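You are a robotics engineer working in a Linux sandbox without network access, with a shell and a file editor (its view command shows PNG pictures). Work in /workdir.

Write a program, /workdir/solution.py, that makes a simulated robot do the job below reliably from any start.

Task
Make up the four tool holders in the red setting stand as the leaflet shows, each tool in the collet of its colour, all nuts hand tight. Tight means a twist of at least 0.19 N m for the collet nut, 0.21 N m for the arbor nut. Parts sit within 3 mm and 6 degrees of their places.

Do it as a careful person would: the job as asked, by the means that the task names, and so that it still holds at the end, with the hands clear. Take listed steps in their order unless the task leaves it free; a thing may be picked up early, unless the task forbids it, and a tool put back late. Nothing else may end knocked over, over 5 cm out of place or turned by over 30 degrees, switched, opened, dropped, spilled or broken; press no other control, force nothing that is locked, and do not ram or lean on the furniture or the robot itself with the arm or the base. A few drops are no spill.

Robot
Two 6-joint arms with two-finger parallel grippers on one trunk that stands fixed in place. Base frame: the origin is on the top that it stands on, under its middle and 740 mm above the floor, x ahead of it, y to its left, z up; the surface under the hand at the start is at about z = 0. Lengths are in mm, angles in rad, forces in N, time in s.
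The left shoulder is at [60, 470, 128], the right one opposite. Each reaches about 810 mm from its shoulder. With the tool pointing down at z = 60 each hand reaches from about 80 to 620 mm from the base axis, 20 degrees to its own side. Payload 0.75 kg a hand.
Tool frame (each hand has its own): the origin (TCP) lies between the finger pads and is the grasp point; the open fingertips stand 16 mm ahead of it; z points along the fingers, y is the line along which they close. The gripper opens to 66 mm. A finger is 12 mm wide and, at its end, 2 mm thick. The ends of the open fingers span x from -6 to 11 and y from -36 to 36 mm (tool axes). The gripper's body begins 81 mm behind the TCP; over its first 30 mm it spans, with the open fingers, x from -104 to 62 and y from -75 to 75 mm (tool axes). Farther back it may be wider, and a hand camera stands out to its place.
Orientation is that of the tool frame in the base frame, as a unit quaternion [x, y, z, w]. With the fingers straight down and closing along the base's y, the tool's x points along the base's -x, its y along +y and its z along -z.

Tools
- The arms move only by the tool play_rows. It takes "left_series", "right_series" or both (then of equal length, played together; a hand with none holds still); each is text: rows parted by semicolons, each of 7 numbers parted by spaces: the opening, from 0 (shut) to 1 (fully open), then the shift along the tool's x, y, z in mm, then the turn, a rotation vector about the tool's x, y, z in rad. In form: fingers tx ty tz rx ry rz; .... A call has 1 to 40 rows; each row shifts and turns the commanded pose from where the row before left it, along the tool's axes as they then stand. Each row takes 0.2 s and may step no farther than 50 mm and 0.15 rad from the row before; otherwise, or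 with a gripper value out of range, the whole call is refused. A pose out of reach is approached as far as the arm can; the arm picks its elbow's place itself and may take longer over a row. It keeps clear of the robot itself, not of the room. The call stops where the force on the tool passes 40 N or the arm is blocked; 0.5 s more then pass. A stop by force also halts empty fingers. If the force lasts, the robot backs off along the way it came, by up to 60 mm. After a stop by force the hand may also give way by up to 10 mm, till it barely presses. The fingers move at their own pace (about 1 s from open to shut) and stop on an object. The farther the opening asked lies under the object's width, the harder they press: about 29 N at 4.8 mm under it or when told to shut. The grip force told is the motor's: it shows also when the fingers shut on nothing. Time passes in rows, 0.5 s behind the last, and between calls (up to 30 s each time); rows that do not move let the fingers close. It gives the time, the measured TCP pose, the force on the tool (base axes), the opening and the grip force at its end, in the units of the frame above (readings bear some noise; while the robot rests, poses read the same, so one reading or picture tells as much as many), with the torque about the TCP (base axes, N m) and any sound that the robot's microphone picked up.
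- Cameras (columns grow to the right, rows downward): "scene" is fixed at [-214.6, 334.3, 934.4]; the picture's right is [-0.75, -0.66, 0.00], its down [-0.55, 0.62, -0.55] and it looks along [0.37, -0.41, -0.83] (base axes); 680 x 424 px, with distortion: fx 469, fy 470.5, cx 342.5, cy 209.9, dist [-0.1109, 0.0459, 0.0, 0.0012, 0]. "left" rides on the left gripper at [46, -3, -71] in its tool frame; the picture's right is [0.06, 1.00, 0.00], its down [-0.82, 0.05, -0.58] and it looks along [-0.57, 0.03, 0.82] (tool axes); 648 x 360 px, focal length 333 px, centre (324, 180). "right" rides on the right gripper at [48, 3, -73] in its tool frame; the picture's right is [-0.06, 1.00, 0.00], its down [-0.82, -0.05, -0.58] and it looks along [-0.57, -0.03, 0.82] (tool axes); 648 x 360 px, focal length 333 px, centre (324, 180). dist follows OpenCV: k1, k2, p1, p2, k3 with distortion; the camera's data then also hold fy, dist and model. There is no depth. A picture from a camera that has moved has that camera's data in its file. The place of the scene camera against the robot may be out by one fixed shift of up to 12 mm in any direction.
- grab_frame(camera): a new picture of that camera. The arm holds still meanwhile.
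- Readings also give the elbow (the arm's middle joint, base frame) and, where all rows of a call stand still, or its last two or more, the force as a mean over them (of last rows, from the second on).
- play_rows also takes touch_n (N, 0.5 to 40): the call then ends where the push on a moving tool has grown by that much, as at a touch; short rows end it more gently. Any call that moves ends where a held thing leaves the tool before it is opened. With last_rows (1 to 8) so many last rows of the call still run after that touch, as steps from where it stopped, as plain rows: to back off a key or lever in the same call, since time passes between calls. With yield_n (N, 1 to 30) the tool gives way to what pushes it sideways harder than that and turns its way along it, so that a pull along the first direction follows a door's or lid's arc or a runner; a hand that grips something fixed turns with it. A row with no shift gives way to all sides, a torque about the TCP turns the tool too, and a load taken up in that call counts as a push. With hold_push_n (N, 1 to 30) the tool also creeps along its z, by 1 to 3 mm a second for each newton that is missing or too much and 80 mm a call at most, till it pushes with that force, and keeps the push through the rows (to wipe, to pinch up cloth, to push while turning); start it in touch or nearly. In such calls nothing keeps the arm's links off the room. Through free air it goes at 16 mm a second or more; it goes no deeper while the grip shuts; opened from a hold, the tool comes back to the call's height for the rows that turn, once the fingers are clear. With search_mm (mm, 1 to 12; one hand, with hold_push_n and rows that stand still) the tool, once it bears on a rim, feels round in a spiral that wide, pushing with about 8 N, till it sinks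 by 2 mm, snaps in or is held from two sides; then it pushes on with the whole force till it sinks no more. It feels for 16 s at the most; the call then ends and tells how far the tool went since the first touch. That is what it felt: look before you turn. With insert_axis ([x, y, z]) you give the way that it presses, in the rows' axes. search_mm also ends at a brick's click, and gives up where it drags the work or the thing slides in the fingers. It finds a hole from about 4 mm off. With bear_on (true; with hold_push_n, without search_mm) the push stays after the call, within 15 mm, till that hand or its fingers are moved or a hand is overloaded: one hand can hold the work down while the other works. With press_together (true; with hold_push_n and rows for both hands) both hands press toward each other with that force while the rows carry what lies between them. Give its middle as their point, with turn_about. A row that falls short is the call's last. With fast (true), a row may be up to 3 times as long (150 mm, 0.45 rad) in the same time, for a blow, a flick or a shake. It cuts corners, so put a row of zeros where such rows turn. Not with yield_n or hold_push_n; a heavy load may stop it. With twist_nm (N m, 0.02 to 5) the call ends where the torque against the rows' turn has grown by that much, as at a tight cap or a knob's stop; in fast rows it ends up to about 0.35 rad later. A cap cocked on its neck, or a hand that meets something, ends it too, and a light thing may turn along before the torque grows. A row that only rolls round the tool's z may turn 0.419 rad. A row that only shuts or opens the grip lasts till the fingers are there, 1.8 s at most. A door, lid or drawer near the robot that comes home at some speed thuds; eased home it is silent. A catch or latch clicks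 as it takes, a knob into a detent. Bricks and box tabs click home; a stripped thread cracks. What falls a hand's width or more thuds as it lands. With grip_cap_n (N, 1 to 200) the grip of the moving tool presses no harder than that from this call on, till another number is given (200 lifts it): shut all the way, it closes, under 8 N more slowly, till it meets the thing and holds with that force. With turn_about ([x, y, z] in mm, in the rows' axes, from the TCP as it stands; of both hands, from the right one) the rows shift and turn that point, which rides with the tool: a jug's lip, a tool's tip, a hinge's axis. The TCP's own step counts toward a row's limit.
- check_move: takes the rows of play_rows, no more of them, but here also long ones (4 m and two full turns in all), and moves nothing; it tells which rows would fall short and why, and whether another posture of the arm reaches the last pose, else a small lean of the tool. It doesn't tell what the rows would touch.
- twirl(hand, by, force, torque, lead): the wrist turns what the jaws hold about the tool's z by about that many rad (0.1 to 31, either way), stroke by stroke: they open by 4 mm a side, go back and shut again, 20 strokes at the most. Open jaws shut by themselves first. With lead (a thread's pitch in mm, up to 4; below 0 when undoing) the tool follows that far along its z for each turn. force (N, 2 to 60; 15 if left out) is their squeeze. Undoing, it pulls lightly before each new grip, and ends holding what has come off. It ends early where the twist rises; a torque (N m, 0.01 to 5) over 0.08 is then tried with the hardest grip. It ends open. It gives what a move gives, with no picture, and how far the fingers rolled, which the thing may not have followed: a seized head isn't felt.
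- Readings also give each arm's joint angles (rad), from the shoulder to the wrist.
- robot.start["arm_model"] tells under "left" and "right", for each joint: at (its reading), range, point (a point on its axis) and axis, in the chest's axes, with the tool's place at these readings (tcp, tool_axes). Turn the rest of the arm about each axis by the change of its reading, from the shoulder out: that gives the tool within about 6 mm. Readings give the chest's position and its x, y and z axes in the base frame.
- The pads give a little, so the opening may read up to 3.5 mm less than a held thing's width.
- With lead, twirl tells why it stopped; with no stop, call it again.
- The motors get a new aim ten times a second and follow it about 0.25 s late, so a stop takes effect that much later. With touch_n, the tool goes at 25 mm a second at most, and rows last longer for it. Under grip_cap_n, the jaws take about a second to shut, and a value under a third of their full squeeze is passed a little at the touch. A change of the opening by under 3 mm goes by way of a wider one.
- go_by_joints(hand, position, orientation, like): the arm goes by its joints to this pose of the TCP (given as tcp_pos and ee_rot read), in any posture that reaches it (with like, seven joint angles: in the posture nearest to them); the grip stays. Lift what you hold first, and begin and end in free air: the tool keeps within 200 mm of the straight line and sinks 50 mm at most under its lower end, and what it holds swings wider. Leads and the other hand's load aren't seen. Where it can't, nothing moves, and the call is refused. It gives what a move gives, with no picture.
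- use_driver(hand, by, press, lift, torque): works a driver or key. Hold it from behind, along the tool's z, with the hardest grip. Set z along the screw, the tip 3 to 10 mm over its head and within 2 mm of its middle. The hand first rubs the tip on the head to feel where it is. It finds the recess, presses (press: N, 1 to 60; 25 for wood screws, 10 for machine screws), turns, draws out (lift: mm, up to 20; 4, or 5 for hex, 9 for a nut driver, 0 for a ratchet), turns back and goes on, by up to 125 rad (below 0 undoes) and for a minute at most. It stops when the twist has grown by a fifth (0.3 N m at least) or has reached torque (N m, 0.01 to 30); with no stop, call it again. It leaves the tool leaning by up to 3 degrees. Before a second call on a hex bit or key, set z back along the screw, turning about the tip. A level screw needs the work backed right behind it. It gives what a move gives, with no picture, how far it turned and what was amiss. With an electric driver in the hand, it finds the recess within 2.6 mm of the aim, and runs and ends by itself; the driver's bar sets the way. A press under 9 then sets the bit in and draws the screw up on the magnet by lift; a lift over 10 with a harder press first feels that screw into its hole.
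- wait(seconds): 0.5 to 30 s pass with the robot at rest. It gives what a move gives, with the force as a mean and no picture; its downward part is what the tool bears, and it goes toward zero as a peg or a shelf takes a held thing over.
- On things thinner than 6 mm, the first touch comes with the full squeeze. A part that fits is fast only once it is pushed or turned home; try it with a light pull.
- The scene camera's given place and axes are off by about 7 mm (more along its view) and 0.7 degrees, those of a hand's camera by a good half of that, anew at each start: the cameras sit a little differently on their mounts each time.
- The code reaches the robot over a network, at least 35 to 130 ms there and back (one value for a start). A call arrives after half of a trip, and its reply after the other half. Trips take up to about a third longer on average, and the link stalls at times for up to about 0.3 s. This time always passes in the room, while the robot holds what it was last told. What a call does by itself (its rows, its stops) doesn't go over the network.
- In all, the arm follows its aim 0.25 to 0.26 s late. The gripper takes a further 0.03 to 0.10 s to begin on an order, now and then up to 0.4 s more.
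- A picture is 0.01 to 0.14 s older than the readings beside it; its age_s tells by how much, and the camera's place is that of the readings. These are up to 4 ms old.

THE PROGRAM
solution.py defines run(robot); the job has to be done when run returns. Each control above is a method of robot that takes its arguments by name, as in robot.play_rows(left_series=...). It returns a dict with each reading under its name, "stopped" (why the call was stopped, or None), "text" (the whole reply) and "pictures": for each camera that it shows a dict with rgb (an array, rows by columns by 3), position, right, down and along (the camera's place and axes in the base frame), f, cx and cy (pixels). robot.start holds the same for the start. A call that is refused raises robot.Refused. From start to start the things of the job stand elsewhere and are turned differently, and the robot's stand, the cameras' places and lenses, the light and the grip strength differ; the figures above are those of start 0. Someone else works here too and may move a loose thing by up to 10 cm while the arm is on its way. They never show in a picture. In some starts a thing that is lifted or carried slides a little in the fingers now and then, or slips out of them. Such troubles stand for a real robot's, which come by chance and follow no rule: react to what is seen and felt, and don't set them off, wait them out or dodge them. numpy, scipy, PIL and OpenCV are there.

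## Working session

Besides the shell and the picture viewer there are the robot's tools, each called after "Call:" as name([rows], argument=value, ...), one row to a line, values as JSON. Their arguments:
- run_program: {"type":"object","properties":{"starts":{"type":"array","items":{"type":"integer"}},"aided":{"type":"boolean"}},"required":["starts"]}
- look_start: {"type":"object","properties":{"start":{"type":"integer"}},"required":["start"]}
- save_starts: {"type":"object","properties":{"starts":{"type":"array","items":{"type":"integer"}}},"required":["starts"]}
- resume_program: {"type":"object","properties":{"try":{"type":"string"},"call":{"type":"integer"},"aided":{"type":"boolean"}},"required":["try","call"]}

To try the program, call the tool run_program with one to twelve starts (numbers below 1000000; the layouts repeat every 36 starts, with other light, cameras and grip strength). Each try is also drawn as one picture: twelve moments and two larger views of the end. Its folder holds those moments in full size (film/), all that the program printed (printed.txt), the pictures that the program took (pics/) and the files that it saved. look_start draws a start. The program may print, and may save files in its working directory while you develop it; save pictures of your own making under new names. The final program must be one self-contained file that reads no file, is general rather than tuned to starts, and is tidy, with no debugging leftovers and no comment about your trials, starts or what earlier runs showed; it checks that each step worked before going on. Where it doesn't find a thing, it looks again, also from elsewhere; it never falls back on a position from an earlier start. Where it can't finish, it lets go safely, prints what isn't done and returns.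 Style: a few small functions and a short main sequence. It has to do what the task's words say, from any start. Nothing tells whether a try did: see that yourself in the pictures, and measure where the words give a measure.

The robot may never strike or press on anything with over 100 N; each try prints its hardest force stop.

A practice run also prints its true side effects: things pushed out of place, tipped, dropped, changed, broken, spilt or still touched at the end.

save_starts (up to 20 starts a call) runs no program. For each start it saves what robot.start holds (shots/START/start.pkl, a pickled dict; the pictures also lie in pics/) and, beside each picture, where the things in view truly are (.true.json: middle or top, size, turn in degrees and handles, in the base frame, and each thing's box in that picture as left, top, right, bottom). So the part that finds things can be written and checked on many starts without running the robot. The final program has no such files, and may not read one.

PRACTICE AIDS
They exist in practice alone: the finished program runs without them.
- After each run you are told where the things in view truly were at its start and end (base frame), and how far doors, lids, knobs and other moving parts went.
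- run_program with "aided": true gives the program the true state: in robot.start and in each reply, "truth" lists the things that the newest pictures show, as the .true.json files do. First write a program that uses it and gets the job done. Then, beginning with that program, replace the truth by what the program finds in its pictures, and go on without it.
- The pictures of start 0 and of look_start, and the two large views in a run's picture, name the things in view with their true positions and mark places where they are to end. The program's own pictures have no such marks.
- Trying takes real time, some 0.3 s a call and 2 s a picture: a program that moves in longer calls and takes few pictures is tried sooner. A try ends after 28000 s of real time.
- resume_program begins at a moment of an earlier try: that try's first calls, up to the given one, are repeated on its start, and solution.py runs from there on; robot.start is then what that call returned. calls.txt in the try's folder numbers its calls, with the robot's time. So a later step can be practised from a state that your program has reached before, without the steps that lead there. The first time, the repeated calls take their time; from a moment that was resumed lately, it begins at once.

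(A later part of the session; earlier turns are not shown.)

```bash
cd /workdir && cat src/f_*.py
```

```text
# ---------------------------------------------------------------- the work cell

PARKED = np.array([0.0, -0.55, 1.45, 0.0, 1.75, 0.0])
TRUNK = disc(0, 0, 55, 900)


class Cell:
    """What is known of the table: the fixtures, the parts and the room that is not known to be free."""

    def __init__(self, robot):
        self.arms = [Arm(robot, "left"), Arm(robot, "right")]
        self.stations = {arm: view_stations(arm) for arm in self.arms}
        self.stand, self.board, self.sightings = None, None, []
        self.pots = [Thing("pot", POT, None) for _ in range(4)]
        self.rack_pots, self.sockets, self.slabs, self.things = [], [], [], []
        self.surveyed, self.last_seen, self.searches = False, {}, dict.fromkeys(KINDS, 0)
        self.vain_tries = []
        self.chance = np.random.default_rng(0)

    def set_stand(self, pose):
        self.stand = pose
        for number, pot in enumerate(self.pots):
            pot.pose = None if pose is None else pose @ shift([0, (1.5 - number) * POT_PITCH, 0])

    def around(self, without=()):
        """All solids whose place is known."""
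        solids = self.pots + self.rack_pots + self.sockets + self.things
        return [thing for thing in solids if thing.pose is not None and thing not in without]

    def column(self, point, without=()):
        """The upright solids that stand over or under a point."""
        return [thing for thing in self.around(without) if thing.axis[Z] > 0.95 and length((place(thing.pose) - point)[:2]) < 12]

    def berths(self, name):
        """Places at which a part may stand in or on something. A holder may also hang between two pots of the rack."""
        berths = [place(pot.pose) + (SEATED[name] + KEY_HEIGHT * (name in HOLDERS)) * UP for pot in self.pots]
        if name in HOLDERS:
            berths += [place(a.pose + b.pose) / 2 + RACK_POT.top * UP for a, b in combinations_with_replacement(self.rack_pots, 2)]
        return berths + [place(hole.pose) for hole in self.sockets if name in CUTTERS]

    def loose(self, names):
        return [thing for thing in self.things if thing.name in names and not thing.fitted and thing.pose is not None]

    def missing(self, name):
        return KINDS[name].count - sum(thing.name == name for thing in self.things)

    def on_board(self, points):
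        if self.board is None:
            return np.zeros(len(points), bool)
        return (np.abs(carried(inverse(self.board), points)[:, :2]) < BOARD_SIZE / 2).all(1)

    def support(self, point):
        return BOARD_TOP * self.on_board(point[None])[0]

    def forget(self, thing, point):
        """Notes that a part is no longer where it was, but likely near a point."""
        self.things.remove(thing)
        self.last_seen[thing.name], self.searches[thing.name] = point, 0

    def tries_at(self, thing):
        """How often it was tried in vain to take a part from where this one is."""
        return sum(length(point - thing.centre) < 25 for point in self.vain_tries)

    def unseen(self):
        """Points on top of the room that something unknown may take up."""
        points = grid(span(-100, 800, 4), span(-800, 800, 4), [170])
        if self.surveyed:
            points[:, Z] = max([40] + [kind.solid.top + 10 for kind in KINDS.values() if self.missing(kind.name)])
        else:
            points[points[:, X] > 450, Z] = 290
        return points

    def heights(self, without=(), cautious=False, floor=-np.inf):
        shoulders = [disc(*place(arm.base)[:2], radius, height) for arm in self.arms for radius, height in ((105, 90), (88, 170))]
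        points = [TRUNK, *shoulders, *self.slabs] + ([self.unseen()] if cautious else [])
        return shared_heights(np.vstack(points + [thing.skin() for thing in self.around(without)]).tobytes(), floor)

    def parked(self, arm):
        return np.abs(arm.joints - PARKED)[:3].max() < 0.25

    def park(self, arm):
        if not self.parked(arm):
            travel(arm, self.heights(cautious=True), np.r_[PARKED[:5], np.clip(arm.joints[5], -1.5, 1.5)])

    def move(self, arm, joints, pace=1.0):
        """Takes an arm to the joints, once the other one is parked."""
        self.park(self.arms[arm is self.arms[0]])
        travel(arm, self.heights(cautious=True), joints, pace)

    def room_to_open(self, arm, joints):
        return self.heights().clearance(carried(arm.tool_at(joints[None]), finger_points(OPEN)))[0] >= 5

    def look_from(self, arm, joints, narrow=OPEN):
        """A view from the joints. The fingers open wide for it, but only where they have room."""
        opening = OPEN if self.room_to_open(arm, joints) else narrow
        arm.opening = opening if self.room_to_open(arm, arm.joints) else min(arm.opening, opening)
        self.move(arm, joints)
        if arm.opening != opening:
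            arm.set_opening(opening)
        return arm.look()


def view_stations(arm):
    """A spread of joints at which the arm's camera looks down on the table."""
    rng = np.random.default_rng(1)
    count = 30000
    eye = rng.uniform([0, -150, 240], [560, 750, 480], (count, 3)) * [1, arm.sign, 1]
    along = unit(np.c_[rng.normal(0, 0.5, (count, 2)), -np.ones(count)])
    joints = arm.solve(pointing(eye, along) @ spin(Z, rng.uniform(-np.pi, np.pi, count)) @ inverse(arm.mount))
    return joints[(np.abs(joints[:, 3]) < 1.3) & (np.abs(joints[:, 0]) < 1.7)][:2500]


def coverage(arm, joints, points, border=25):
    """For each of the joints, which points the camera would show, and from how far."""
    seen = carried(inverse(arm.tool_at(joints) @ arm.mount), points)
    free = cv2.erode(arm.lens.between_fingers(arm.mount, OPEN).astype(np.uint8), np.ones((border, border), np.uint8))
    return lookup(free, arm.lens.project(seen)) > 0, length(seen)


def free_stations(cell, arm):
    stations = cell.stations[arm]
    return stations[arm_clearance(arm, cell.heights(cautious=True), stations, OPEN) >= 25]


def effort(arm, joints):
    """Rough time that the arm needs to get to the joints."""
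    return (np.abs(joints - arm.joints) * [2, 1.5, 1.5, 1.4, 1.4, 1.4]).max(-1)


def viewpoints(cell, arm, thing, elevation):
    """Joints from which an arm's camera shows a thing well, near to some elevation, and the cost of each."""
    reach, rise, bearing, roll = grid([130, 170, 230], np.radians([30, 45, 60, 80]), circle(16), circle(8)).T
    toward = -np.c_[np.cos(rise) * np.cos(bearing), np.cos(rise) * np.sin(bearing), np.sin(rise)]
    cameras = pointing(thing.centre - (reach + thing.solid.bound)[:, None] * toward, toward) @ spin(Z, roll) @ spin(X, -0.3)
    joints = arm.solve(cameras @ inverse(arm.mount), 0.05)
    cost = reach / 40 + 4 * np.abs(rise - elevation) + 3 * np.abs(toward @ thing.axis) * (abs(thing.axis[Z]) < 0.7) + np.abs(joints[:, 3])
    reached = np.isfinite(cost)
    joints, cost, points = joints[reached], cost[reached], thing.skin()[::len(thing.solid.skin) // 40]
    if len(joints):
        heights = cell.heights([thing, *cell.column(place(thing.pose))])
        hidden = np.array([heights.hides(eye, points + 3 * UP) for eye in place(cameras[reached])])
        cost += 12 * np.mean(hidden | ~coverage(arm, joints, points)[0], axis=1) + arm.shunned(joints)
        cost += np.where(arm_clearance(arm, cell.heights(cautious=True), joints, OPEN) < 25, np.inf, 0)
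    return joints[np.isfinite(cost)], cost[np.isfinite(cost)]


def look_at(cell, arms, thing, elevation, earlier=()):
    """A good view of a thing by the best placed of some arms, from another side than the earlier views."""
    options = []
    for arm in arms:
        joints, cost = viewpoints(cell, arm, thing, elevation)
        bearings = unit(place(arm.tool_at(joints) @ arm.mount) - thing.centre)
        cost += 1.5 * length(joints - arm.joints) + sum(20 * np.maximum(bearings @ unit(view.eye - thing.centre) - 0.6, 0) for view in earlier)
        options += [(cost.min(), arm, joints[cost.argmin()])] if len(cost) else []
    if not options:
        raise Trouble("no camera can get to the %s" % thing.name)
    _, arm, joints = min(options, key=lambda option: option[0])
    return cell.look_from(arm, joints)


# ---------------------------------------------------------------- calibration on the stand

def guess_stand(view):
    """The pose of the stand that best explains the red in a view, and how well it does (0 to 1)."""
    red = view.mask("red")
    solid = np.minimum.reduce([cv2.blur(view.plan(red * view.free, height), (19, 19)) for height in (35, 55, 80)])
    options = grid(span(150, 450, 4), span(-350, 350, 4), np.radians(span(-24, 24, 3)))
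    pots = options[:, None, :2] + POT_PITCH * np.arange(-1.5, 2)[:, None] * np.c_[-np.sin(options[:, 2]), np.cos(options[:, 2])][:, None]
    values = solid[plan_cells(pots)]
    score = (values.mean(1) + values.min(1)) / 2
    x, y, yaw = options[score.argmax()]
    return shift([x, y, 0]) @ spin(Z, yaw), score.max()


def aligned_to_red(view, stand, pots, most=70):
    """The stand's pose, swung about the camera till its outline covers the red in the picture."""
    expected = np.zeros((HEIGHT + 2 * most, WIDTH + 2 * most), np.float32)
    for pot in pots:
        cv2.fillConvexPoly(expected, cv2.convexHull((view.project(pot.skin()[::7]) + most).astype(np.int32)), 1)
    match = cv2.matchTemplate(expected, (2 * view.mask("red") - 1) * view.free, cv2.TM_CCORR)
    down, right = (most - np.array(np.unravel_index(match.argmax(), match.shape))) / view.arm.lens.focal
    return view.pose @ spin(Y, right) @ spin(X, -down) @ inverse(view.pose) @ stand


def sight_stand(cell, view, guess):
    """Measures the stand from the camera and, if that worked, corrects the calibration with it."""
    pots = [pot.at(guess @ inverse(cell.stand) @ pot.pose) for pot in cell.pots]
    start = aligned_to_red(view, guess, pots)
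    pots = [pot.at(start @ inverse(guess) @ pot.pose) for pot in pots]
    pose, information, share = fit_edges([view], pots, [], start, doubt_of(0.08, 25), (14, 9, 6, 4, 2.5, 2))
    if share < 0.45:
        return False
    cell.sightings.append((view.arm, view.reading, inverse(view.pose) @ pose, np.linalg.inv(information + 1e-4 * np.eye(6))))
    adjust_calibration(cell)
    return True


def adjust_calibration(cell):
    """Fits both arms' errors and the stand's place to all sightings."""
    usual = np.tile(np.r_[[0.035] * 6, [0.007] * 3, [6.0] * 3, [1.0] * 3], 2)
    groups = []
    for arm in cell.arms:
        own = [sighting[1:] for sighting in cell.sightings if sighting[0] is arm]
        if own:
            readings, seen, doubts = map(np.array, zip(*own))
            ahead = arm.tool_at(readings + arm.offsets) @ arm.mount @ seen
            nudges = [to_twist(inverse(ahead) @ arm.tool_at(readings + arm.offsets + nudge) @ arm.mount @ seen) for nudge in 0.0007 * np.eye(6)]
            doubts = doubts + np.einsum("kni,knj->nij", nudges, nudges) + doubt_of(0.0005, 0.15)
            groups.append((arm, readings, inverse(seen), np.linalg.inv(np.linalg.cholesky(doubts))))

    def misfit(values):
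        for number, arm in enumerate(cell.arms):
            arm.set_errors(values[15 * number:15 * number + 15])
        cell.set_stand(shift([*values[30:32], 0]) @ spin(Z, values[32]))
        misses = [values[:30] / usual]
        for arm, readings, unseen, whiten in groups:
            twists = to_twist(unseen @ inverse(arm.tool_at(readings + arm.offsets) @ arm.mount) @ cell.stand)
            miss = np.einsum("nij,nj->ni", whiten, twists)
            misses.append((miss / (1 + (miss ** 2).sum(1, keepdims=True) / 50) ** 0.35).ravel())
        return np.concatenate(misses)

    start = np.r_[cell.arms[0].errors, cell.arms[1].errors, place(cell.stand)[:2], np.arctan2(cell.stand[1, 0], cell.stand[0, 0])]
    misfit(least_squares(misfit, start, x_scale=np.r_[usual, 20, 20, 0.05], max_nfev=40, ftol=1e-5).x)


def first_sight(cell, arm):
    """Finds the stand with an arm that is not calibrated yet."""
    stations, guess, known = free_stations(cell, arm), cell.stand, cell.stand
    for _ in range(10):
        if guess is None:
            wanted = grid([230, 300, 370], span(-330, 330, 30), [50])
        else:
            wanted = carried(guess, grid([-50, 50], span(-180, 180, 30), [15, 85]))
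        shown, distance = coverage(arm, stations, wanted)
        steep = place(arm.tool_at(stations) @ arm.mount)[:, 2:] / distance
        best = np.argmax((shown * steep).mean(1) - distance.mean(1) / 1000 - effort(arm, stations) / 100)
        view = cell.look_from(arm, stations[best])
        stations = stations[length(stations - stations[best]) > 0.6]
        arm.lens.balance([view])
        guess, score = guess_stand(view)
        cell.set_stand(guess if known is None else known)
        if score > 0.45 and sight_stand(cell, view, guess):
            return view
        cell.set_stand(known)
        guess = guess if score > 0.3 and known is None else known
    raise Trouble("the %s camera does not find the stand" % arm.side)


def calibrate(cell, arm, count=10):
    """Looks at the stand from postures that differ as much as possible. Returns the views."""
    views = [first_sight(cell, arm)]
    stations, tried = free_stations(cell, arm), [arm.joints]
    while len(views) < count:
        if len(tried) > 2 * count:
            raise Trouble("the %s arm cannot be calibrated" % arm.side)
        shown, distance = coverage(arm, stations, np.vstack([pot.skin()[::300] for pot in cell.pots]))
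        novelty = np.min([length((stations - joints) * [2, 1.5, 1.5, 1, 1.2, 0.5]) for joints in tried], axis=0)
        worth = np.minimum(novelty, 0.5 * len(views) + 0.3) * np.minimum(shown.mean(1), 0.8) ** 2 / distance.mean(1)
        tried.append(stations[np.argmax(worth / (1 + effort(arm, stations) / 15))])
        with suppress(Trouble):
            view = cell.look_from(arm, tried[-1])
            if sight_stand(cell, view, cell.stand):
                views.append(view)
    arm.lens.balance(views)
    return views


# ---------------------------------------------------------------- survey

TABLE_MIDDLE, TABLE_REACH = np.array([340, -40]), np.array([380, 780])
TABLE_POINTS = grid(span(0, 700, 35), span(-780, 660, 35), [20])


def well_seen(arm, joints, points, farthest=520):
    """For each of the joints, which points the camera shows from near enough and from above."""
    shown, distance = coverage(arm, joints, points, 41)
    height = place(arm.tool_at(joints) @ arm.mount)[:, 2:] - points[:, Z]
    return shown & (distance < farthest) & (height > 0.62 * distance)


def sweep(cell, arm, points, worth, least, farthest=520):
    """Yields views of the points, the most rewarding first, while any promises more than the least worth."""
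    stations = cell.chance.permutation(free_stations(cell, arm))[:700]
    seen = well_seen(arm, stations, points, farthest)
    while True:
        heights, gains = cell.heights(), seen @ worth / (1 + effort(arm, stations) / 12)
        best = np.argsort(-gains)[:25]
        clear = [seen[k] & ~heights.hides(place(arm.tool_at(stations[k]) @ arm.mount), points) for k in best]
        choice = np.argmax([gains[k] * (c @ worth) / (seen[k] @ worth + 1e-9) for k, c in zip(best, clear)])
        if clear[choice] @ worth < least:
            return
        worth[clear[choice]] *= 0.15
        seen[best[choice]] = False
        with suppress(Trouble):
            yield cell.look_from(arm, stations[best[choice]])
```

```bash
cd /workdir && cat t102.py t98.py summ.py lg.sh ctx.sh dev/hooks.py dev/r10.py final.py
```

```text
from t36 import *
run='032_start68'; cell,sv,views=cached(run); so=KINDS['yellow collet'].solid
done=[Thing(n,KINDS[n].solid,cell.pots[p].pose@shift(SEATED[n]*UP)) for n,p in LEAFLET[:4]]
for d in done: d.fitted=True
print([place(p.pose) for p in cell.pots])
for p,ax in (([292.61,46.32,22.52],[-0.98,-0.19,0.05]),([317.15,54.41,21.79],[-0.93,-0.37,0.09]),([282,46.32,22.52],[-0.98,-0.19,0.05])):
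    t=Thing('yellow collet',so,pointing(np.array(p,float),unit(np.array(ax)))); cell.things=done+[t]
    print('centre',t.centre)
    where=Place(cell,t,t.pose,55)
    for arm,grip in ways_to_hold(cell,t):
        tools = where.pose @ spin(Z, circle(48)) @ inverse(grip.in_hand); joints=arm.solve(tools,0.1)
        ok=~np.isnan(joints[:, 0]) & (np.abs(tools[:, Z, Y]) < 0.45) & (tools[:, Z, Z] < 0.1)
        if ok.any():
            b=where.heights.clearance(body_points(arm,joints[ok])); f=where.heights.clearance(carried(tools[ok],finger_points(grip.width+7)))
            k=np.argmax(np.minimum(b,f+2.5)+0.01*b)
            if b[k]>0: print('   ',arm.side,grip.height,round(np.degrees(grip.tilt)),'body',b[k],'finger',f[k],tools[ok][k][:3,Z].round(2))
    t0=time.time(); c,take,wh=plan_move(cell,t,cell.pots[0]); print('plan',c,take and take.cost)
import pickle,glob,numpy as np
from lib import *
np.set_printoptions(suppress=True,precision=2,linewidth=200)
outs=[]
for f in sorted(glob.glob('runs/03[012]_*/mov.pkl')):
    for m in pickle.load(open(f,'rb')):
        P=np.vstack([m[1],m[2]]); out=length(UPPER_ARM)*np.sin(P[:,1]+ELBOW_SET)+FOREARM*np.sin(P[:,1]+P[:,2]); outs.append(out.min())
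        if np.abs(m[3]-m[4]).max()>0.12: print(f[5:16],m[0],len(P),'min out %.0f at %d'%(out.min(),out.argmin()),'min q4 %.2f max q4 %.2f minq2 %.2f'%(P[:,4].min(),P[:,4].max(),P[:,2].min()),'lag',m[3]-m[4],m[7] and m[7][0])
print(np.percentile(outs,[0.01,0.1,0.5,1,5]),len(outs))
import sys,glob,re,collections
Z={'collet chuck':77,'brush arbor':91,'yellow collet':135,'blue collet':135,'green collet':135,'drill':166,'reamer':168,'end mill':160,'collet nut':142,'spacer sleeve':126,'deburring brush':141,'brush washer':152,'arbor nut':164}
for d in sorted(glob.glob('runs/%s_start*'%sys.argv[1]),key=lambda d:int(d.split('start')[1])):
    L=open(d+'/log.txt').read().split('\n'); bad=[]; true=None; done=0; tr=collections.Counter(); tw=[]
    for l in L:
        if 'TRUE' in l: true=l
        if '] DONE' in l:
            done+=1
            m=true and re.search(r'TRUE (.*) \[(.*), (.*), (.*)\] yaw \S+ tilt (\d+)',true)
            if m and (min(int(m[5]),180-int(m[5]) if m[1] in('spacer sleeve','deburring brush','brush washer','arbor nut') else 999)>3 or abs(float(m[4])-Z[m[1]])>1.5): bad.append(m[0])
            elif m and int(m[5])>90: bad.append('flipped '+m[1])
        if 'TROUBLE' in l: tr[l.split('TROUBLE ')[1]]+=1
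        for k in ('INJECTED DROP','SEARCH','not in','felt in','Traceback','gone','left the tool'):
            if k in l: tr[k]+=1
        if '] tighten' in l: tw.append(max(map(float,l.split('[')[2].split(']')[0].split())))
    print(d[5:],'done',done,L[-2].split(']')[0][1:],L[-2].split('END')[-1][:30],'BAD' if bad else '',bad or '',dict(tr),'tw',tw)
#!/bin/sh
# lg.sh RUN START [grep-pattern]
sed -n '/CHECKPOINT/,$p' runs/$1_start$2/log.txt | sed 's/ (the readings are from after the stop)//; s/; the commanded pose is now the measured one//; s/  */ /g; s/\[ /[/g; s/ c[0-9]* p[0-9]*\]/]/' | grep -E "${3:-.}" | cut -c1-${4:-330}
#!/bin/sh
# ctx.sh RUN START pattern before after [width]
sed 's/ (the readings are from after the stop)//; s/; the commanded pose is now the measured one//; s/  */ /g; s/\[ /[/g; s/ c[0-9]* p[0-9]*\]/]/' runs/$1_start$2/log.txt | grep -v "${7:-CHECK}" | grep -E -B${4:-5} -A${5:-2} "$3" | cut -c1-${6:-200}
# ---- development hooks
import pickle as _pk, time as _time, os as _os
np.set_printoptions(suppress=True, linewidth=200, precision=2)
_LOG=open('log.txt','w'); _T=[0.0]; _N=[0]; _CALLS=[0]; _TRUTH=[None]; _MOV=[]
_CK=[0]; _HL=open('held.txt','w'); _ARMS=[]
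_init=Arm.__init__
def init(s,*a): _init(s,*a); _ARMS.append(s)
Arm.__init__=init
def dbg(*a):
    print('[%6.1f c%d p%d]'%(_T[0],_CALLS[0],_N[0]),*a,file=_LOG,flush=True)
class Spy:
    def __init__(s,robot): s._r=robot; s.start=robot.start; s.Refused=robot.Refused; _TRUTH[0]=robot.start.get('truth')
    def __getattr__(s,name):
        f=getattr(s._r,name)
        def call(**kw):
            r=f(**kw); _CALLS[0]+=1; _T[0]=r.get('t',_T[0])
            if r.get('truth'): _TRUTH[0]=r['truth']
            if name=='check_move':
                if "every row is in reach" not in r["text"] and _CK[0]!=int(_T[0]): _CK[0]=int(_T[0]); dbg("  CHECK",r['text'][:300].replace('\n',' '))
                return r
            for arm in _ARMS:
                if arm.held is not None and name!='grab_frame' and _TRUTH[0]:
                    q=np.delete(r[arm.side+'_joint angles'],2)*[-arm.sign,1,1,-arm.sign,1,-arm.sign]; b=arm.held.at(arm.tool_at(q+arm.offsets)@arm.in_hand)
                    T=[t for t in _TRUTH[0] if tname(t)==b.name]; t=min(T,key=lambda t:length(t['centre']-b.centre)) if T else None
                    print('[%6.1f c%d]'%(_T[0],_CALLS[0]),name,b.name,b.centre.round(1),'%.1f'%np.degrees(np.arccos(b.axis[2])),'true',t and (t['centre'],t['tilt']),'gap',r[arm.side+'_finger_gap'],'F',r[arm.side+'_wrist_force'],file=_HL,flush=True)
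            if name not in ('grab_frame','go_by_joints') and (name!='play_rows' or 'hold_push_n' in kw or r['stopped'] or 'out of reach' in r['text']):
                side=kw.get('hand') or ('left' if 'left_series' in kw else 'right')
                dbg('  CALL',name,[k for k in kw if 'series' not in k],'stopped',r['stopped'],'|',short(r,side))
            elif name=='play_rows' and ('ound' in r['text'] or 'heard' in r['text']): dbg('  SOUND',short(r,'left' if 'left_series' in kw else 'right'))
            return r
        return call
def short(r,side):
    keep=[l for l in r['text'].split('\n') if not l.startswith(('left_','right_','chest','t:','stops so','stopped')) and 'joints allow' not in l]
    return ' '.join(keep)[:420]+' F%s T%s gap %s'%(r.get(side+'_wrist_force'),r.get(side+'_ft_torque'),r.get(side+'_finger_gap'))
_look=Arm.look
def look(s):
    v=_look(s); v.n=_N[0]; _N[0]+=1
    _os.makedirs('v',exist_ok=True); cv2.imwrite('v/%03d.png'%v.n,v.rgb[...,::-1])
    _pk.dump(dict(side=s.side,reading=v.reading,gap=v.gap,errors=s.errors,built_mount=s.built_mount,shoulder=s.built_shoulder,grey=s.lens.grey,truth=_TRUTH[0],t=_T[0],call=_CALLS[0],
                  held=None if s.held is None else (s.held.name,s.in_hand)),open('v/%03d.pkl'%v.n,'wb'))
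    return v
Arm.look=look
_follow=Arm.follow
def follow(s,path,free=True,**kw):
    q0=s.reading; r=_follow(s,path,free,**kw)
    _MOV.append((s.side,q0,np.array(path)-s.offsets,s.command.copy(),s.reading,s.bias.copy(),free,None if s.held is None else (s.held.name,s.held.at(s.in_hand).centre))); return r
Arm.follow=follow
_fit=fit_edges
def save(name,obj): _pk.dump(obj,open(name+'.pkl','wb'))
class _P(_pk.Pickler):
    def persistent_id(s,o):
        if isinstance(o,type) and globals().get(o.__name__) is o: return ('g',o.__name__)
        if isinstance(o,Spy): return ('r',)
        if isinstance(o,Solid):
            own=[k for k in KINDS if KINDS[k].solid is o]
            named=[k for k,v in globals().items() if v is o]
            return ('s',own[0]) if own else ('g',named[0]) if named else None
def checkpoint(cell,name):
    save('cal',([a.errors for a in cell.arms],cell.stand,[(s[0].side,)+s[1:] for s in cell.sightings],[a.lens.grey for a in cell.arms])); dbg([n for n in KINDS if cell.missing(n)])
    try: _P(open('ck_%s.pkl'%name,'wb')).dump((cell,_CALLS[0],_N[0],_T[0])); dbg('CHECKPOINT',name,'call',_CALLS[0])
    except Exception as e: dbg('no checkpoint',repr(e))
def restore(robot,path):
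    class U(_pk.Unpickler):
        def persistent_load(s,p): return globals()[p[1]] if p[0]=='g' else robot if p[0]=='r' else KINDS[p[1]].solid
    cell,_CALLS[0],_N[0],_T[0]=U(open(path,'rb')).load(); return cell
def tr(*names):
    for t in _TRUTH[0] or []:
        if any(n in t['name'] for n in names): dbg('   TRUE',t['name'],t['centre'],'yaw',t['yaw'],'tilt',t['tilt'],t.get('foot_top_z'))

def guarded(f):
    def run(robot):
        import traceback
        try: f(Spy(robot))
        except Exception as e:
            dbg(traceback.format_exc()); print('EXC',repr(e)[:100])
        save('mov',_MOV); dbg('END cpu %.0f rss %d'%(_time.process_time(),__import__('resource').getrusage(0).ru_maxrss//1024))
    return run
def trn(thing):
    T=[t for t in _TRUTH[0] or [] if tname(t)==thing.name]
    if T:
        t=min(T,key=lambda t:length(np.array(t['centre'])-thing.centre)); dbg('   TRUE',t['name'],t['centre'],'yaw',t['yaw'],'tilt',t['tilt'],t.get('foot_top_z'))

def tname(t): return {'collet chuck':'chuck','brush arbor':'arbor','spacer sleeve':'spacer','deburring brush':'brush','brush washer':'washer'}.get(t['name'],t['name'])
_START=int(_os.getcwd().split('start')[-1]) if 'start' in _os.getcwd() else 0
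_DROPS={20:['reamer'],21:['end mill'],22:['collet nut'],23:['spacer'],24:['brush'],26:['washer'],27:['arbor nut'],30:['collet nut','reamer'],31:['green collet','arbor nut']}.get(_START,[])
_rng=np.random.default_rng(_START)
_f2=Arm.follow
def follow2(s,path,free=True,**kw):
    if s.held is not None and s.held.name in _DROPS and len(path)>7 and free and length(np.diff(place(s.tool_at(np.array(path)[[0,-1]])),axis=0))[0]>100:
        _DROPS.remove(s.held.name); k=max(1,int(len(path)*_rng.uniform(0.05,0.9))); _f2(s,path[:k])
        dbg('INJECTED DROP',s.held.name,s.load.centre); s.set_opening(s.gap+14); s.set_opening(0); return False
    return _f2(s,path,free,**kw)
Arm.follow=follow2
run=guarded(run)
"""Builds the clean solution.py from src/ (drops the development lines)."""
import glob, re, ast, sys
text = "".join(open(f).read() for f in sorted(glob.glob("src/[a-z]_*.py")))
lines = [l for l in text.split("\n") if not re.match(r"\s*(dbg|trn|checkpoint)\(", l)]
text = re.sub(r"\n{4,}", "\n\n\n", "\n".join(lines)).rstrip() + "\n"
ast.parse(text)
assert not re.search(r"\b(dbg|trn|checkpoint)\(|view\.n\b", text)
open(sys.argv[1] if len(sys.argv) > 1 else "solution.py", "w").write(text)
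print(len(text.split("\n")), "lines")
```

```bash
cd /workdir && grep -h "out of reach" runs/03[012]_*/log.txt | grep CALL | sed 's/^\[[^]]*\]//' | sed 's/[0-9.-]\+/N/g' | cut -c1-260 | sort | uniq -c | sort -rn | head -20; for d in runs/03[012]_*; do echo -n "$d $(grep CALL $d/log.txt | grep -c 'out of reach'); "; done
```

```text
     19    CALL play_rows [] stopped None | right hand out of reach, approached as far as the arm can: row N (row N: joint N at its end (N is at the shoulder); short by N mm and N rad) F[N, N, N] T[N, N, N] gap N
      4    CALL play_rows [] stopped None | left hand out of reach, approached as far as the arm can: row N (row N: the arm can't take that pose from this posture; short by N mm and N rad) F[N, N, N] T[N, N, N] gap N
      2    CALL play_rows [] stopped None | left hand out of reach, approached as far as the arm can: row N (row N: the arm is stretched; short by N mm and N rad) F[N, N, N] T[N, N, N] gap N
      2    CALL play_rows [] stopped None | left hand out of reach, approached as far as the arm can: row N (row N: joint N at its end (N is at the shoulder); short by N mm and N rad) F[N, N, N] T[N, N, N] gap N
      1    CALL play_rows [] stopped None | right hand out of reach, approached as far as the arm can: row N (row N: the arm can't take that pose from this posture; short by N mm and N rad) F[N, N, N] T[N, N, N] gap N
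      1    CALL play_rows [] stopped None | left hand out of reach, approached as far as the arm can: row N (row N: the arm would meet the robot's body; short by N mm and N rad) F[N, N, N] T[N, N, N] gap N
runs/030_start40 0; runs/030_start43 0; runs/030_start44 0; runs/030_start45 1; runs/030_start46 0; runs/030_start47 20; runs/030_start48 0; runs/030_start61 0; runs/030_start64 0; runs/030_start67 0; runs/031_start49 2; runs/031_start50 0; runs/031_start51 0; runs/031_start52 0; runs/031_start53 0; runs/031_start54 0; runs/031_start55 0; runs/031_start56 0; runs/031_start57 0; runs/031_start58 0; runs/032_start59 2; runs/032_start60 0; runs/032_start62 0; runs/032_start63 0; runs/032_start65 1; runs/032_start66 0; runs/032_start68 3; runs/032_start69 0; runs/032_start70 0; runs/032_start71 0; 
```

```bash
cd /workdir && cat src/b_*.py | sed -n 100,242p
```

```text
BAND = 43.5, 51.3


def cutter(radius, height, colour, flutes="steel"):
    """A cutter: its shank, a coloured band and the flutes."""
    return Solid((0, 0, "steel"), (radius, 0, "steel"), (radius, BAND[0], colour), (radius, BAND[1], "steel"),
                 (radius, 53, flutes), (radius, height, "steel"), (0, height, "steel"))


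SOCKET_DEPTH = 16.0


def socket(radius):
    """The wood around a hole in the board, made for a cutter of some radius."""
    return ring((radius + 0.7,) * 2, (20, 20), SOCKET_DEPTH, "any", "any")


POT = Solid((8, 13, "red"), (26.66, 13, "red"), (26.66, 83.4, "red"), (26.06, 84, "red"), (17.08, 84, "red"))
POT_PITCH = 85.0
CHUCK = holder((16, 19.9), (16, 43.5), (15.55, 55.5), (13.55, 55.5), (9.7, 34.2), (0, 34.2))
ARBOR = holder((17.9, 19.9), (17.9, 34.2), (8, 34.2), (8, 71.6), (5.8, 71.6), (5.8, 83.3), (0, 83.3))
COLLET_NUT = Solid((16, 0, "dark"), (21.25, 0, "dark"), (21.25, 16, "dark"), (19.6, 17.7, "dark"), (19.15, 21.6, "dark"),
                   (11, 21.6, "dark"), (11, 16.3, "dark"), (16, 16.3, "dark"))
BRUSH = Solid((9.05, 0, "steel"), (15.5, 0, "teal"), (27.3, 0.5, "any"), (27.4, 12.5, "teal"), (15.5, 14.2, "steel"), (9.1, 14.2, "steel"))
RACK_POT = Solid((8, 10, "any"), (26.5, 10, "any"), (26.5, 80, "white"), (17.3, 80, "any"))
RACK_PITCH = 90.0


class Kind:
    """A kind of part. Its mark is the material that it is sought by; the mark's middle lies at some height of its axis."""

    def __init__(self, name, solid, count, mark, mark_height):
        self.name, self.solid, self.count, self.mark, self.mark_height = name, solid, count, mark, mark_height
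        self.edge_points, self.tangents, self.face_points, self.signs = map(np.float32, zip(*map(self.aspect, span(0.02, 3.12, 0.2))))

    def aspect(self, lean, count=40):
        """The part as seen at an angle to its axis: edge points, their tangents, and points on (+) and off (-) its mark."""
        eye = np.array([300 * np.sin(lean), 0, 300 * np.cos(lean) + self.mark_height])
        points, tangents, _ = self.solid.edges(eye, 3.0)
        seen = self.solid.cast(eye, unit(points - eye))[0] > length(points - eye) - 1.5
        edges = spread(np.c_[points, tangents][seen], count)
        faces = np.vstack([self.solid.skin, self.solid.skin * [1.3, 1.3, 1]])
        reach, stretch = self.solid.cast(eye, unit(faces - eye))
        seen = reach > length(faces - eye) - 1
        marked = np.isfinite(reach) & (self.solid.material[stretch] == NAMES.index(self.mark))
        on = faces[seen & marked] if np.any(seen & marked) else self.mark_height * UP[None]
        faces = np.vstack([spread(on, 12), spread(faces[seen & ~marked], 12)])
        return edges[:, :3] - self.mark_height * UP, edges[:, 3:], faces - self.mark_height * UP, np.repeat([1 / 12, -1 / 12], 12)


KINDS = {kind.name: kind for kind in [
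    Kind("brush", BRUSH, 1, "teal", 12),
    Kind("arbor nut", ring((7.2, 6.35), (15.2, 15.55), 13.8, "red", "red"), 1, "red", 10),
    Kind("yellow collet", collet(4.3, "yellow"), 1, "yellow", 28),
    Kind("blue collet", collet(5.3, "blue"), 1, "blue", 28),
    Kind("green collet", collet(6.3, "green"), 1, "green", 28),
    Kind("collet nut", COLLET_NUT, 3, "dark", 14),
    Kind("washer", ring((8.6, 8.3), (17.7, 17.9), 9, "steel", "white"), 1, "white", 8),
    Kind("spacer", ring((8.7, 9.1), (15.05, 14.6), 15.9, "brass", "steel"), 1, "brass", 10),
    Kind("reamer", cutter(5, 100, "blue"), 1, "blue", 47),
    Kind("end mill", cutter(6, 83, "green"), 1, "green", 47),
    Kind("drill", cutter(4, 95, "yellow", "brass"), 1, "yellow", 47),
    Kind("arbor", ARBOR, 1, "dark", 10),
    Kind("chuck", CHUCK, 3, "dark", 10),
]}
HOLDERS, NUTS = ("chuck", "arbor"), ("collet nut", "arbor nut")
EITHER_WAY_UP = ("spacer", "brush", "washer", "arbor nut")
COLLETS, CUTTERS = ("yellow collet", "blue collet", "green collet"), ("drill", "reamer", "end mill")

# Heights of the parts' origins over the table: when fitted, and when the fingers let go of them or begin to screw.
SEATED = {**dict.fromkeys(HOLDERS, 84), **dict.fromkeys(COLLETS + CUTTERS, 118),
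          "collet nut": 131, "spacer": 118, "brush": 134, "washer": 148, "arbor nut": 157}
LET_GO = {**SEATED, **dict.fromkeys(HOLDERS, 99), **dict.fromkeys(COLLETS, 125), "collet nut": 137, "arbor nut": 165}
KEY_HEIGHT = 7.0
WEIGHTS = {"chuck": 5.5, "arbor": 6.0, "collet nut": 1.2}


class Thing:
    """A solid at a pose. A part notes whether it is fitted and turned home, a nut also the turns that it is wound on."""

    def __init__(self, name, solid, pose):
        self.name, self.solid, self.pose = name, solid, pose
        self.fitted = self.turned = False
        self.wound = 0.0

    @property
    def centre(self):
        return place(self.pose) + self.solid.middle * self.axis

    @property
    def axis(self):
        return self.pose[:3, Z]

    def at(self, pose):
        return Thing(self.name, self.solid, pose)

    def skin(self):
        return carried(self.pose, self.solid.skin)

    def top(self):
        return self.skin()[:, Z].max()

    def underside(self):
        return self.skin()[:, Z].min()

    @property
    def mark(self):
        return place(self.pose) + KINDS[self.name].mark_height * self.axis

    @property
    def foot(self):
        """The point of the axis that enters first."""
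        return place(self.pose) + self.solid.bottom * self.axis


def overlap(thing, others):
    """Whether a thing takes up room that another one has."""
    for other in others:
        if length(other.centre - thing.centre) < thing.solid.bound + other.solid.bound:
            between = inverse(other.pose) @ thing.pose
            inside = other.solid.holds(carried(between, thing.solid.skin)), thing.solid.holds(carried(inverse(between), other.solid.skin))
            alike = other.solid is thing.solid or other.name in HOLDERS and thing.name in HOLDERS
            if max(map(np.mean, inside)) > 0.08 or alike and length(other.centre - thing.centre) < max(15, 1.2 * thing.solid.radius):
                return True
    return False


def first_hits(things, eye, rays):
    """For each ray: distance, number of the thing (-1 for none), stretch and material of the first surface."""
    reach = np.full(len(rays), np.inf)
    which, stretch, material = np.full(len(rays), -1), np.full(len(rays), -1), np.zeros(len(rays), int)
    for number, thing in enumerate(things):
        offset = thing.centre - eye
        near = np.flatnonzero(offset @ offset - np.maximum(rays @ offset, 0) ** 2 < thing.solid.bound ** 2)
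        if len(near):
            turn = thing.pose[:3, :3]
            distance, hit = thing.solid.cast((eye - place(thing.pose)) @ turn, rays[near] @ turn)
            nearer = distance < reach[near]
            near, hit = near[nearer], hit[nearer]
            reach[near], which[near], stretch[near], material[near] = distance[nearer], number, hit, thing.solid.material[hit]
    return reach, which, stretch, material
```

```bash
cd /workdir && grep -H "out of reach" runs/03[012]_*/log.txt | grep CALL | sed 's/approached as far as the arm can//; s/CALL play_rows \[\] stopped None//' | cut -c6-220
```

```text
030_start45/log.txt:[ 979.7 c920 p113]    | left hand out of reach, : row 4 (row 4: the arm can't take that pose from this posture; short by 40.0 mm and 0.122 rad) F[0.3, -0.9, -2.5] T[0.01, -0.06, -0.11] gap 66.2
030_start47/log.txt:[ 811.3 c818 p111]    | left hand out of reach, : row 8 (row 8: the arm can't take that pose from this posture; short by 28.0 mm and 0.122 rad) F[-0.4, 1.1, -2.0] T[0.08, 0.05, 0.05] gap 66.1
030_start47/log.txt:[3404.7 c3074 p544]    | right hand out of reach, : row 2 (row 2: joint 5 at its end (1 is at the shoulder); short by 7.0 mm and 0.0 rad) F[-3.3, 0.3, -4.9] T[-0.06, -0.03, 0.03] gap 66.1
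030_start47/log.txt:[3408.1 c3078 p544]    | right hand out of reach, : row 1 (row 1: joint 5 at its end (1 is at the shoulder); short by 8.0 mm and 0.0 rad) F[-4.4, 0.8, -6.6] T[-0.05, -0.01, 0.03] gap 66.1
030_start47/log.txt:[3411.6 c3082 p544]    | right hand out of reach, : row 1 (row 1: joint 5 at its end (1 is at the shoulder); short by 9.0 mm and 0.0 rad) F[-2.7, -0.4, -4.3] T[0.06, -0.02, -0.05] gap 66.1
030_start47/log.txt:[3415.0 c3086 p544]    | right hand out of reach, : row 1 (row 1: joint 5 at its end (1 is at the shoulder); short by 9.0 mm and 0.0 rad) F[-2.8, 0.2, -4.9] T[0.04, -0.07, -0.05] gap 66.1
030_start47/log.txt:[3418.6 c3090 p544]    | right hand out of reach, : row 1 (row 1: joint 5 at its end (1 is at the shoulder); short by 8.0 mm and 0.0 rad) F[1.0, 1.3, 2.1] T[0.02, -0.01, -0.05] gap 66.1
030_start47/log.txt:[3422.2 c3094 p544]    | right hand out of reach, : row 1 (row 1: joint 5 at its end (1 is at the shoulder); short by 9.0 mm and 0.0 rad) F[-1.3, -0.8, -1.9] T[0.05, 0.01, -0.01] gap 66.1
030_start47/log.txt:[3425.6 c3098 p544]    | right hand out of reach, : row 1 (row 1: joint 5 at its end (1 is at the shoulder); short by 9.0 mm and 0.0 rad) F[-3.6, 0.9, -5.5] T[-0.02, -0.07, 0.04] gap 66.1
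030_start47/log.txt:[3429.1 c3102 p544]    | right hand out of reach, : row 1 (row 1: joint 5 at its end (1 is at the shoulder); short by 8.0 mm and 0.0 rad) F[-4.0, -0.1, -3.5] T[-0.01, -0.07, 0.0] gap 66.1
030_start47/log.txt:[3432.5 c3106 p544]    | right hand out of reach, : row 1 (row 1: joint 5 at its end (1 is at the shoulder); short by 9.0 mm and 0.0 rad) F[3.1, -0.8, 4.8] T[0.0, 0.02, -0.06] gap 66.1
030_start47/log.txt:[3436.0 c3110 p544]    | right hand out of reach, : row 1 (row 1: joint 5 at its end (1 is at the shoulder); short by 9.0 mm and 0.0 rad) F[-3.8, 0.2, -4.6] T[0.03, -0.08, 0.05] gap 66.1
030_start47/log.txt:[3439.4 c3114 p544]    | right hand out of reach, : row 1 (row 1: joint 5 at its end (1 is at the shoulder); short by 10.0 mm and 0.0 rad) F[-0.4, -0.7, -0.1] T[-0.03, -0.03, -0.02] gap 66.1
030_start47/log.txt:[3442.9 c3118 p544]    | right hand out of reach, : row 1 (row 1: joint 5 at its end (1 is at the shoulder); short by 8.0 mm and 0.0 rad) F[-2.5, -0.6, -5.4] T[-0.02, -0.05, 0.03] gap 66.1
030_start47/log.txt:[3446.3 c3122 p544]    | right hand out of reach, : row 1 (row 1: joint 5 at its end (1 is at the shoulder); short by 10.0 mm and 0.0 rad) F[-0.7, 0.5, -2.5] T[0.05, 0.0, 0.02] gap 66.1
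030_start47/log.txt:[3449.8 c3126 p544]    | right hand out of reach, : row 1 (row 1: joint 5 at its end (1 is at the shoulder); short by 9.0 mm and 0.0 rad) F[-4.1, 1.0, -5.3] T[0.0, -0.05, 0.03] gap 66.1
030_start47/log.txt:[3453.2 c3130 p544]    | right hand out of reach, : row 1 (row 1: joint 5 at its end (1 is at the shoulder); short by 10.0 mm and 0.0 rad) F[1.3, 0.4, 1.3] T[0.02, 0.01, 0.03] gap 66.1
030_start47/log.txt:[3456.7 c3134 p544]    | right hand out of reach, : row 1 (row 1: joint 5 at its end (1 is at the shoulder); short by 8.0 mm and 0.0 rad) F[-4.0, 0.9, -5.7] T[0.03, -0.07, 0.01] gap 66.1
030_start47/log.txt:[3460.3 c3138 p544]    | right hand out of reach, : row 1 (row 1: joint 5 at its end (1 is at the shoulder); short by 8.0 mm and 0.0 rad) F[-3.2, -0.8, -4.5] T[-0.01, -0.08, 0.06] gap 66.1
030_start47/log.txt:[3463.8 c3142 p544]    | right hand out of reach, : row 1 (row 1: joint 5 at its end (1 is at the shoulder); short by 9.0 mm and 0.0 rad) F[-2.1, -0.4, -4.9] T[0.01, -0.07, 0.04] gap 66.1
030_start47/log.txt:[3467.4 c3146 p544]    | right hand out of reach, : row 1 (row 1: joint 5 at its end (1 is at the shoulder); short by 9.0 mm and 0.0 rad) F[-1.8, 0.6, -3.8] T[-0.01, -0.06, 0.0] gap 66.1
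031_start49/log.txt:[ 516.4 c441 p70]    | left hand out of reach, : row 21 (row 21: the arm can't take that pose from this posture; short by 27.0 mm and 0.035 rad) F[0.3, -0.6, -1.4] T[0.04, -0.04, -0.03] gap 65.9
031_start49/log.txt:[ 520.4 c445 p70]    | left hand out of reach, : row 3 (row 3: the arm is stretched; short by 5.0 mm and 0.0 rad) F[-0.7, 0.1, -2.0] T[-0.08, -0.06, 0.02] gap 65.9
032_start59/log.txt:[ 402.6 c337 p55]    | right hand out of reach, : row 22 (row 22: the arm can't take that pose from this posture; short by 18.0 mm and 0.07 rad) F[0.2, 0.1, 2.6] T[-0.01, -0.08, 0.06] gap 60.8
032_start59/log.txt:[ 617.9 c568 p78]    | left hand out of reach, : row 1 (row 1: the arm is stretched; short by 8.0 mm and 0.0 rad) F[0.8, 0.7, -1.1] T[-0.05, -0.03, 0.07] gap 23.9
032_start65/log.txt:[ 537.2 c424 p64]    | left hand out of reach, : row 18 (row 18: the arm would meet the robot's body; short by 4.0 mm and 0.0 rad) F[-0.8, -0.2, 1.8] T[0.0, -0.01, -0.07] gap 66.1
032_start68/log.txt:[1035.7 c907 p159]    | left hand out of reach, : row 10 (row 10: the arm can't take that pose from this posture; short by 16.0 mm and 0.052 rad) F[0.5, 0.9, -2.2] T[0.06, 0.02, -0.08] gap 65.7
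032_start68/log.txt:[1174.2 c2279 p159]    | left hand out of reach, : row 9 (row 9: joint 5 at its end (1 is at the shoulder); short by 9.0 mm and 0.017 rad) F[-2.4, -7.0, -4.5] T[-0.06, 0.0, 0.06] gap 65.7
032_start68/log.txt:[1896.2 c9841 p159]    | left hand out of reach, : row 2 (row 2: joint 2 at its end (1 is at the shoulder); short by 37.0 mm and 0.087 rad) F[2.4, 4.7, 2.6] T[0.07, -0.05, -0.04] gap 65.7
```

```bash
cd /workdir && sed -n 1,100p src/b_*.py | grep -n -A8 "def collet\|def holder\|def ring"; cat src/g_*.py; cat t36.py
```

```text
83:def ring(inner, outer, height, wall, face):
84-    """A ring; its radii are given at the bottom and at the top."""
85-    return Solid((inner[0], 0, face), (outer[0], 0, wall), (outer[1], height, face), (inner[1], height, wall))
86-
87-
88:def holder(*nose):
89-    """A steep-taper holder; its origin lies on the face of the flange that rests on the pot."""
90-    return Solid((0, -70, "steel"), (4, -70, "steel"), (5.5, -67, "steel"), (5.5, -63, "steel"), (3.5, -61, "steel"),
91-                 (3.5, -53, "steel"), (8, -53, "steel"), (16.1, 0, "dark"), (22.75, 0, "dark"), (22.75, 19.9, "dark"),
92-                 *[(r, h, "steel") for r, h in nose])
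93-
94-
95:def collet(bore, colour):
96-    return Solid((bore, 0, "steel"), (9.3, 0, "steel"), (12.3, 21, colour), (12.5, 21, colour), (12.5, 30.8, colour),
97-                 (9.8, 30.8, colour), (9.5, 33.8, colour), (bore + 1.1, 33.8, colour), (bore, 32.5, colour), (bore, 21, "steel"))
98-
99-
100-BAND = 43.5, 51.3
# ---------------------------------------------------------------- finding the fixtures

BOARD_TOP = 24.0
BOARD_SIZE = np.array([260.0, 244.0])
TOOL_HOLES = np.array([[108.0, y, BOARD_TOP - SOCKET_DEPTH] for y in (-72, 0, 72)])
LEAFLET_LEAN, LEAFLET_WIDTH, LEAFLET_HEIGHT = np.radians(30), 420.0, 268.0


def slab(pose, low, high, top):
    return carried(pose, grid(span(low[X], high[X], 3), span(low[Y], high[Y], 3), [top]))


def printed_points(views):
    """Places of the small features that several views share beyond the stand."""
    sift, features, points = cv2.SIFT_create(600), [], [np.zeros((0, 3))]
    for view in views:
        beyond = view.on_level(np.dstack(np.indices((HEIGHT, WIDTH))[::-1]), 0)[..., X] > 420
        keys, looks = sift.detectAndCompute(cv2.cvtColor(view.rgb, cv2.COLOR_RGB2GRAY), (beyond & view.free).astype(np.uint8))
        if len(keys) < 20:
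            continue
        rays, looks = view.rays(np.array([key.pt for key in keys])), unit(looks)
        for eye, other_rays, other_looks in features:
            alike = looks @ other_looks.T
            match = alike.argmax(1)
            mutual = (alike.argmax(0)[match] == np.arange(len(match))) & (alike.max(1) > 0.85)
            own, other = rays[mutual], other_rays[match[mutual]]
            normal = np.cross(own, other)
            reach = (np.cross(eye - view.eye, other) * normal).sum(1) / (length(normal) ** 2 + 1e-12)
            meet = (np.abs(unit(normal) @ (eye - view.eye)) < 2) & (length(normal) > 0.15) & (reach > 50)
            points.append((view.eye + reach[:, None] * own)[meet])
        features.append((view.eye, rays, looks))
    return np.vstack(points)


def find_leaflet(views):
    """Points on top of the leaflet and its prop, or None."""
    points = printed_points(views)
    points = points[(np.abs(points - [580, 0, 145]) < [220, 650, 130]).all(1)]
    on_sheet, best = points[:0], None
    for yaw in np.radians(span(-30, 30, 0.5)):
        turned = carried(spin(Z, -yaw), points)
        foot = turned[:, X] - np.tan(LEAFLET_LEAN) * turned[:, Z]
        line = np.convolve(np.bincount(np.clip(foot, 0, 999).astype(int), minlength=9), np.ones(5), "same").argmax()
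        if np.sum(np.abs(foot - line) < 3) > len(on_sheet):
            on_sheet, best = turned[np.abs(foot - line) < 3], spin(Z, yaw) @ shift([line, 0, 0])
    if len(on_sheet) < 40:
        return None
    across = np.sort(on_sheet[:, Y])
    first = np.argmax(np.searchsorted(across, across + LEAFLET_WIDTH - 20) - np.arange(len(across)))
    across = across[(across >= across[first]) & (across < across[first] + LEAFLET_WIDTH - 20)]
    cover = grid(span(-4, 230, 3), span(across[-2] - LEAFLET_WIDTH + 5, across[1] + LEAFLET_WIDTH - 5, 3), [0])
    cover[:, Z] = np.clip((cover[:, X] + 4) / np.tan(LEAFLET_LEAN), 6, LEAFLET_HEIGHT)
    return carried(best, cover)


def consensus(views, images, height):
    """The mean of the views' images on a level, steep and near views counting most, and the weight behind it."""
    rows, columns = np.ogrid[:PLAN_SHAPE[0], :PLAN_SHAPE[1]]
    total, weights = 0, 1e-6
    for view, image in zip(views, images):
        below, drop = (view.eye[:2] - PLAN_CORNER) / PLAN_CELL, (view.eye[Z] - height) / PLAN_CELL
        weight = (drop ** 2 / ((rows - below[X]) ** 2 + (columns - below[Y]) ** 2 + drop ** 2)).astype(np.float32) ** 3
        total = total + view.plan(image * view.free, height) * weight
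        weights = weights + view.plan(view.free, height) * weight
    return (total / weights).astype(np.float32), weights


def find_board(views):
    """The pose of the wooden board, or None."""
    wood, weight = consensus(views, (view.mask("wood") for view in views), BOARD_TOP)
    gain = ((wood - 0.35) * (weight > 0.02)).astype(np.float32)
    best, best_score = None, 0.2 * BOARD_SIZE.prod() / PLAN_CELL ** 2
    for yaw in np.radians(span(-44, 44, 1)):
        outline = carried(spin(Z, yaw), np.array([[-1, -1, 0], [1, -1, 0], [1, 1, 0], [-1, 1, 0]]) * np.r_[BOARD_SIZE / 2, 0])
        shape = cv2.fillConvexPoly(np.zeros((181, 181), np.float32), np.round(outline[:, [Y, X]] / PLAN_CELL + 90).astype(np.int32), 1)
        score = cv2.filter2D(gain, -1, shape, borderType=cv2.BORDER_CONSTANT) * BOARD_SIZE.prod() / PLAN_CELL ** 2 / shape.sum()
        if score.max() > best_score:
            best, best_score = shift(plan_points(score == score.max(), 0)[0]) @ spin(Z, yaw), score.max()
    return best


def find_rack(views):
    """The pose of the rack of white pots, or None."""
    bright, weight = consensus(views, (np.minimum(view.hsv(view.rgb)[..., 2], 1.15) * view.mask("white") for view in views), RACK_POT.top)
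    radius = np.hypot(*np.ogrid[-20:21, -20:21]) * PLAN_CELL
    bands = [((radius > low) & (radius < high)).astype(np.float32) for low, high in ((10, 15), (19, 25), (29, 35))]
    inner, rim, outer = (cv2.filter2D(bright, -1, band / band.sum()) for band in bands)
    rims = (rim - np.maximum(inner, outer)) * (weight > 0.05)
    places = plan_points((rims > 0.1) & (rims == cv2.dilate(rims, np.ones((3, 3)))), 0)
    corners = grid([0, RACK_PITCH], [0, RACK_PITCH], [0])
    poses = (shift(places)[:, None] @ spin(Z, circle(240))).reshape(-1, 4, 4)
    scores = np.sort(rims[plan_cells(carried(poses, corners))], 1)[:, 1:].mean(1)
    return poses[scores.argmax()] @ shift([RACK_PITCH / 2, RACK_PITCH / 2, 0]) if np.any(scores > 0.12) else None


from off import *
import lib,sys
lib.dbg=lambda *a:None
def prep(run):
    cell,views=open_run(run)
    n=int(re.search(r' p(\d+)\] CHECKPOINT',open('runs/%s/log.txt'%run).read())[1]) if run>'012' else len(views)
    views=[v for v in views[:n] if v.gap>60]; note_fixtures(cell,views); return cell,views
if __name__=='__main__':
  for run in sys.argv[1:]:
    cell,views=prep(run); T=[t for t in true_things(int(run.split('start')[1])%36) if t.name in HOLDERS]
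    for name in HOLDERS:
        F=candidates(cell,views,KINDS[name])
        def lab(t):
            d=min([(length(t.centre-o.centre),i) for i,o in enumerate(T)]); o=T[d[1]]; return '%s%d:%.0f'%(o.name[0],d[1],d[0]) if d[0]<40 else 'x'
        print(run,name,*['%.2f(%s)'%(m,lab(t)) for t,m in F[:7]])
def cached(run):
    f='tmp/fix_%s.pkl'%run
    cell,views=open_run(run)
    m=re.search(r' p(\d+)\] CHECKPOINT',open('runs/%s/log.txt'%run).read()); n=int(m[1]) if m and run>'012' else len(views)
    sv=[v for v in views[:n] if v.gap>60]
    if not os.path.exists(f):
        note_fixtures(cell,sv); pickle.dump((cell.board,cell.slabs,[t.pose for t in cell.sockets],[t.pose for t in cell.rack_pots]),open(f,'wb'))
    cell.board,cell.slabs,a,b=pickle.load(open(f,'rb')); cell.sockets=[Thing("socket",socket(6),p) for p in a]; cell.rack_pots=[Thing('rack',RACK_POT,p) for p in b]; cell.surveyed=True
    return cell,sv,views
```

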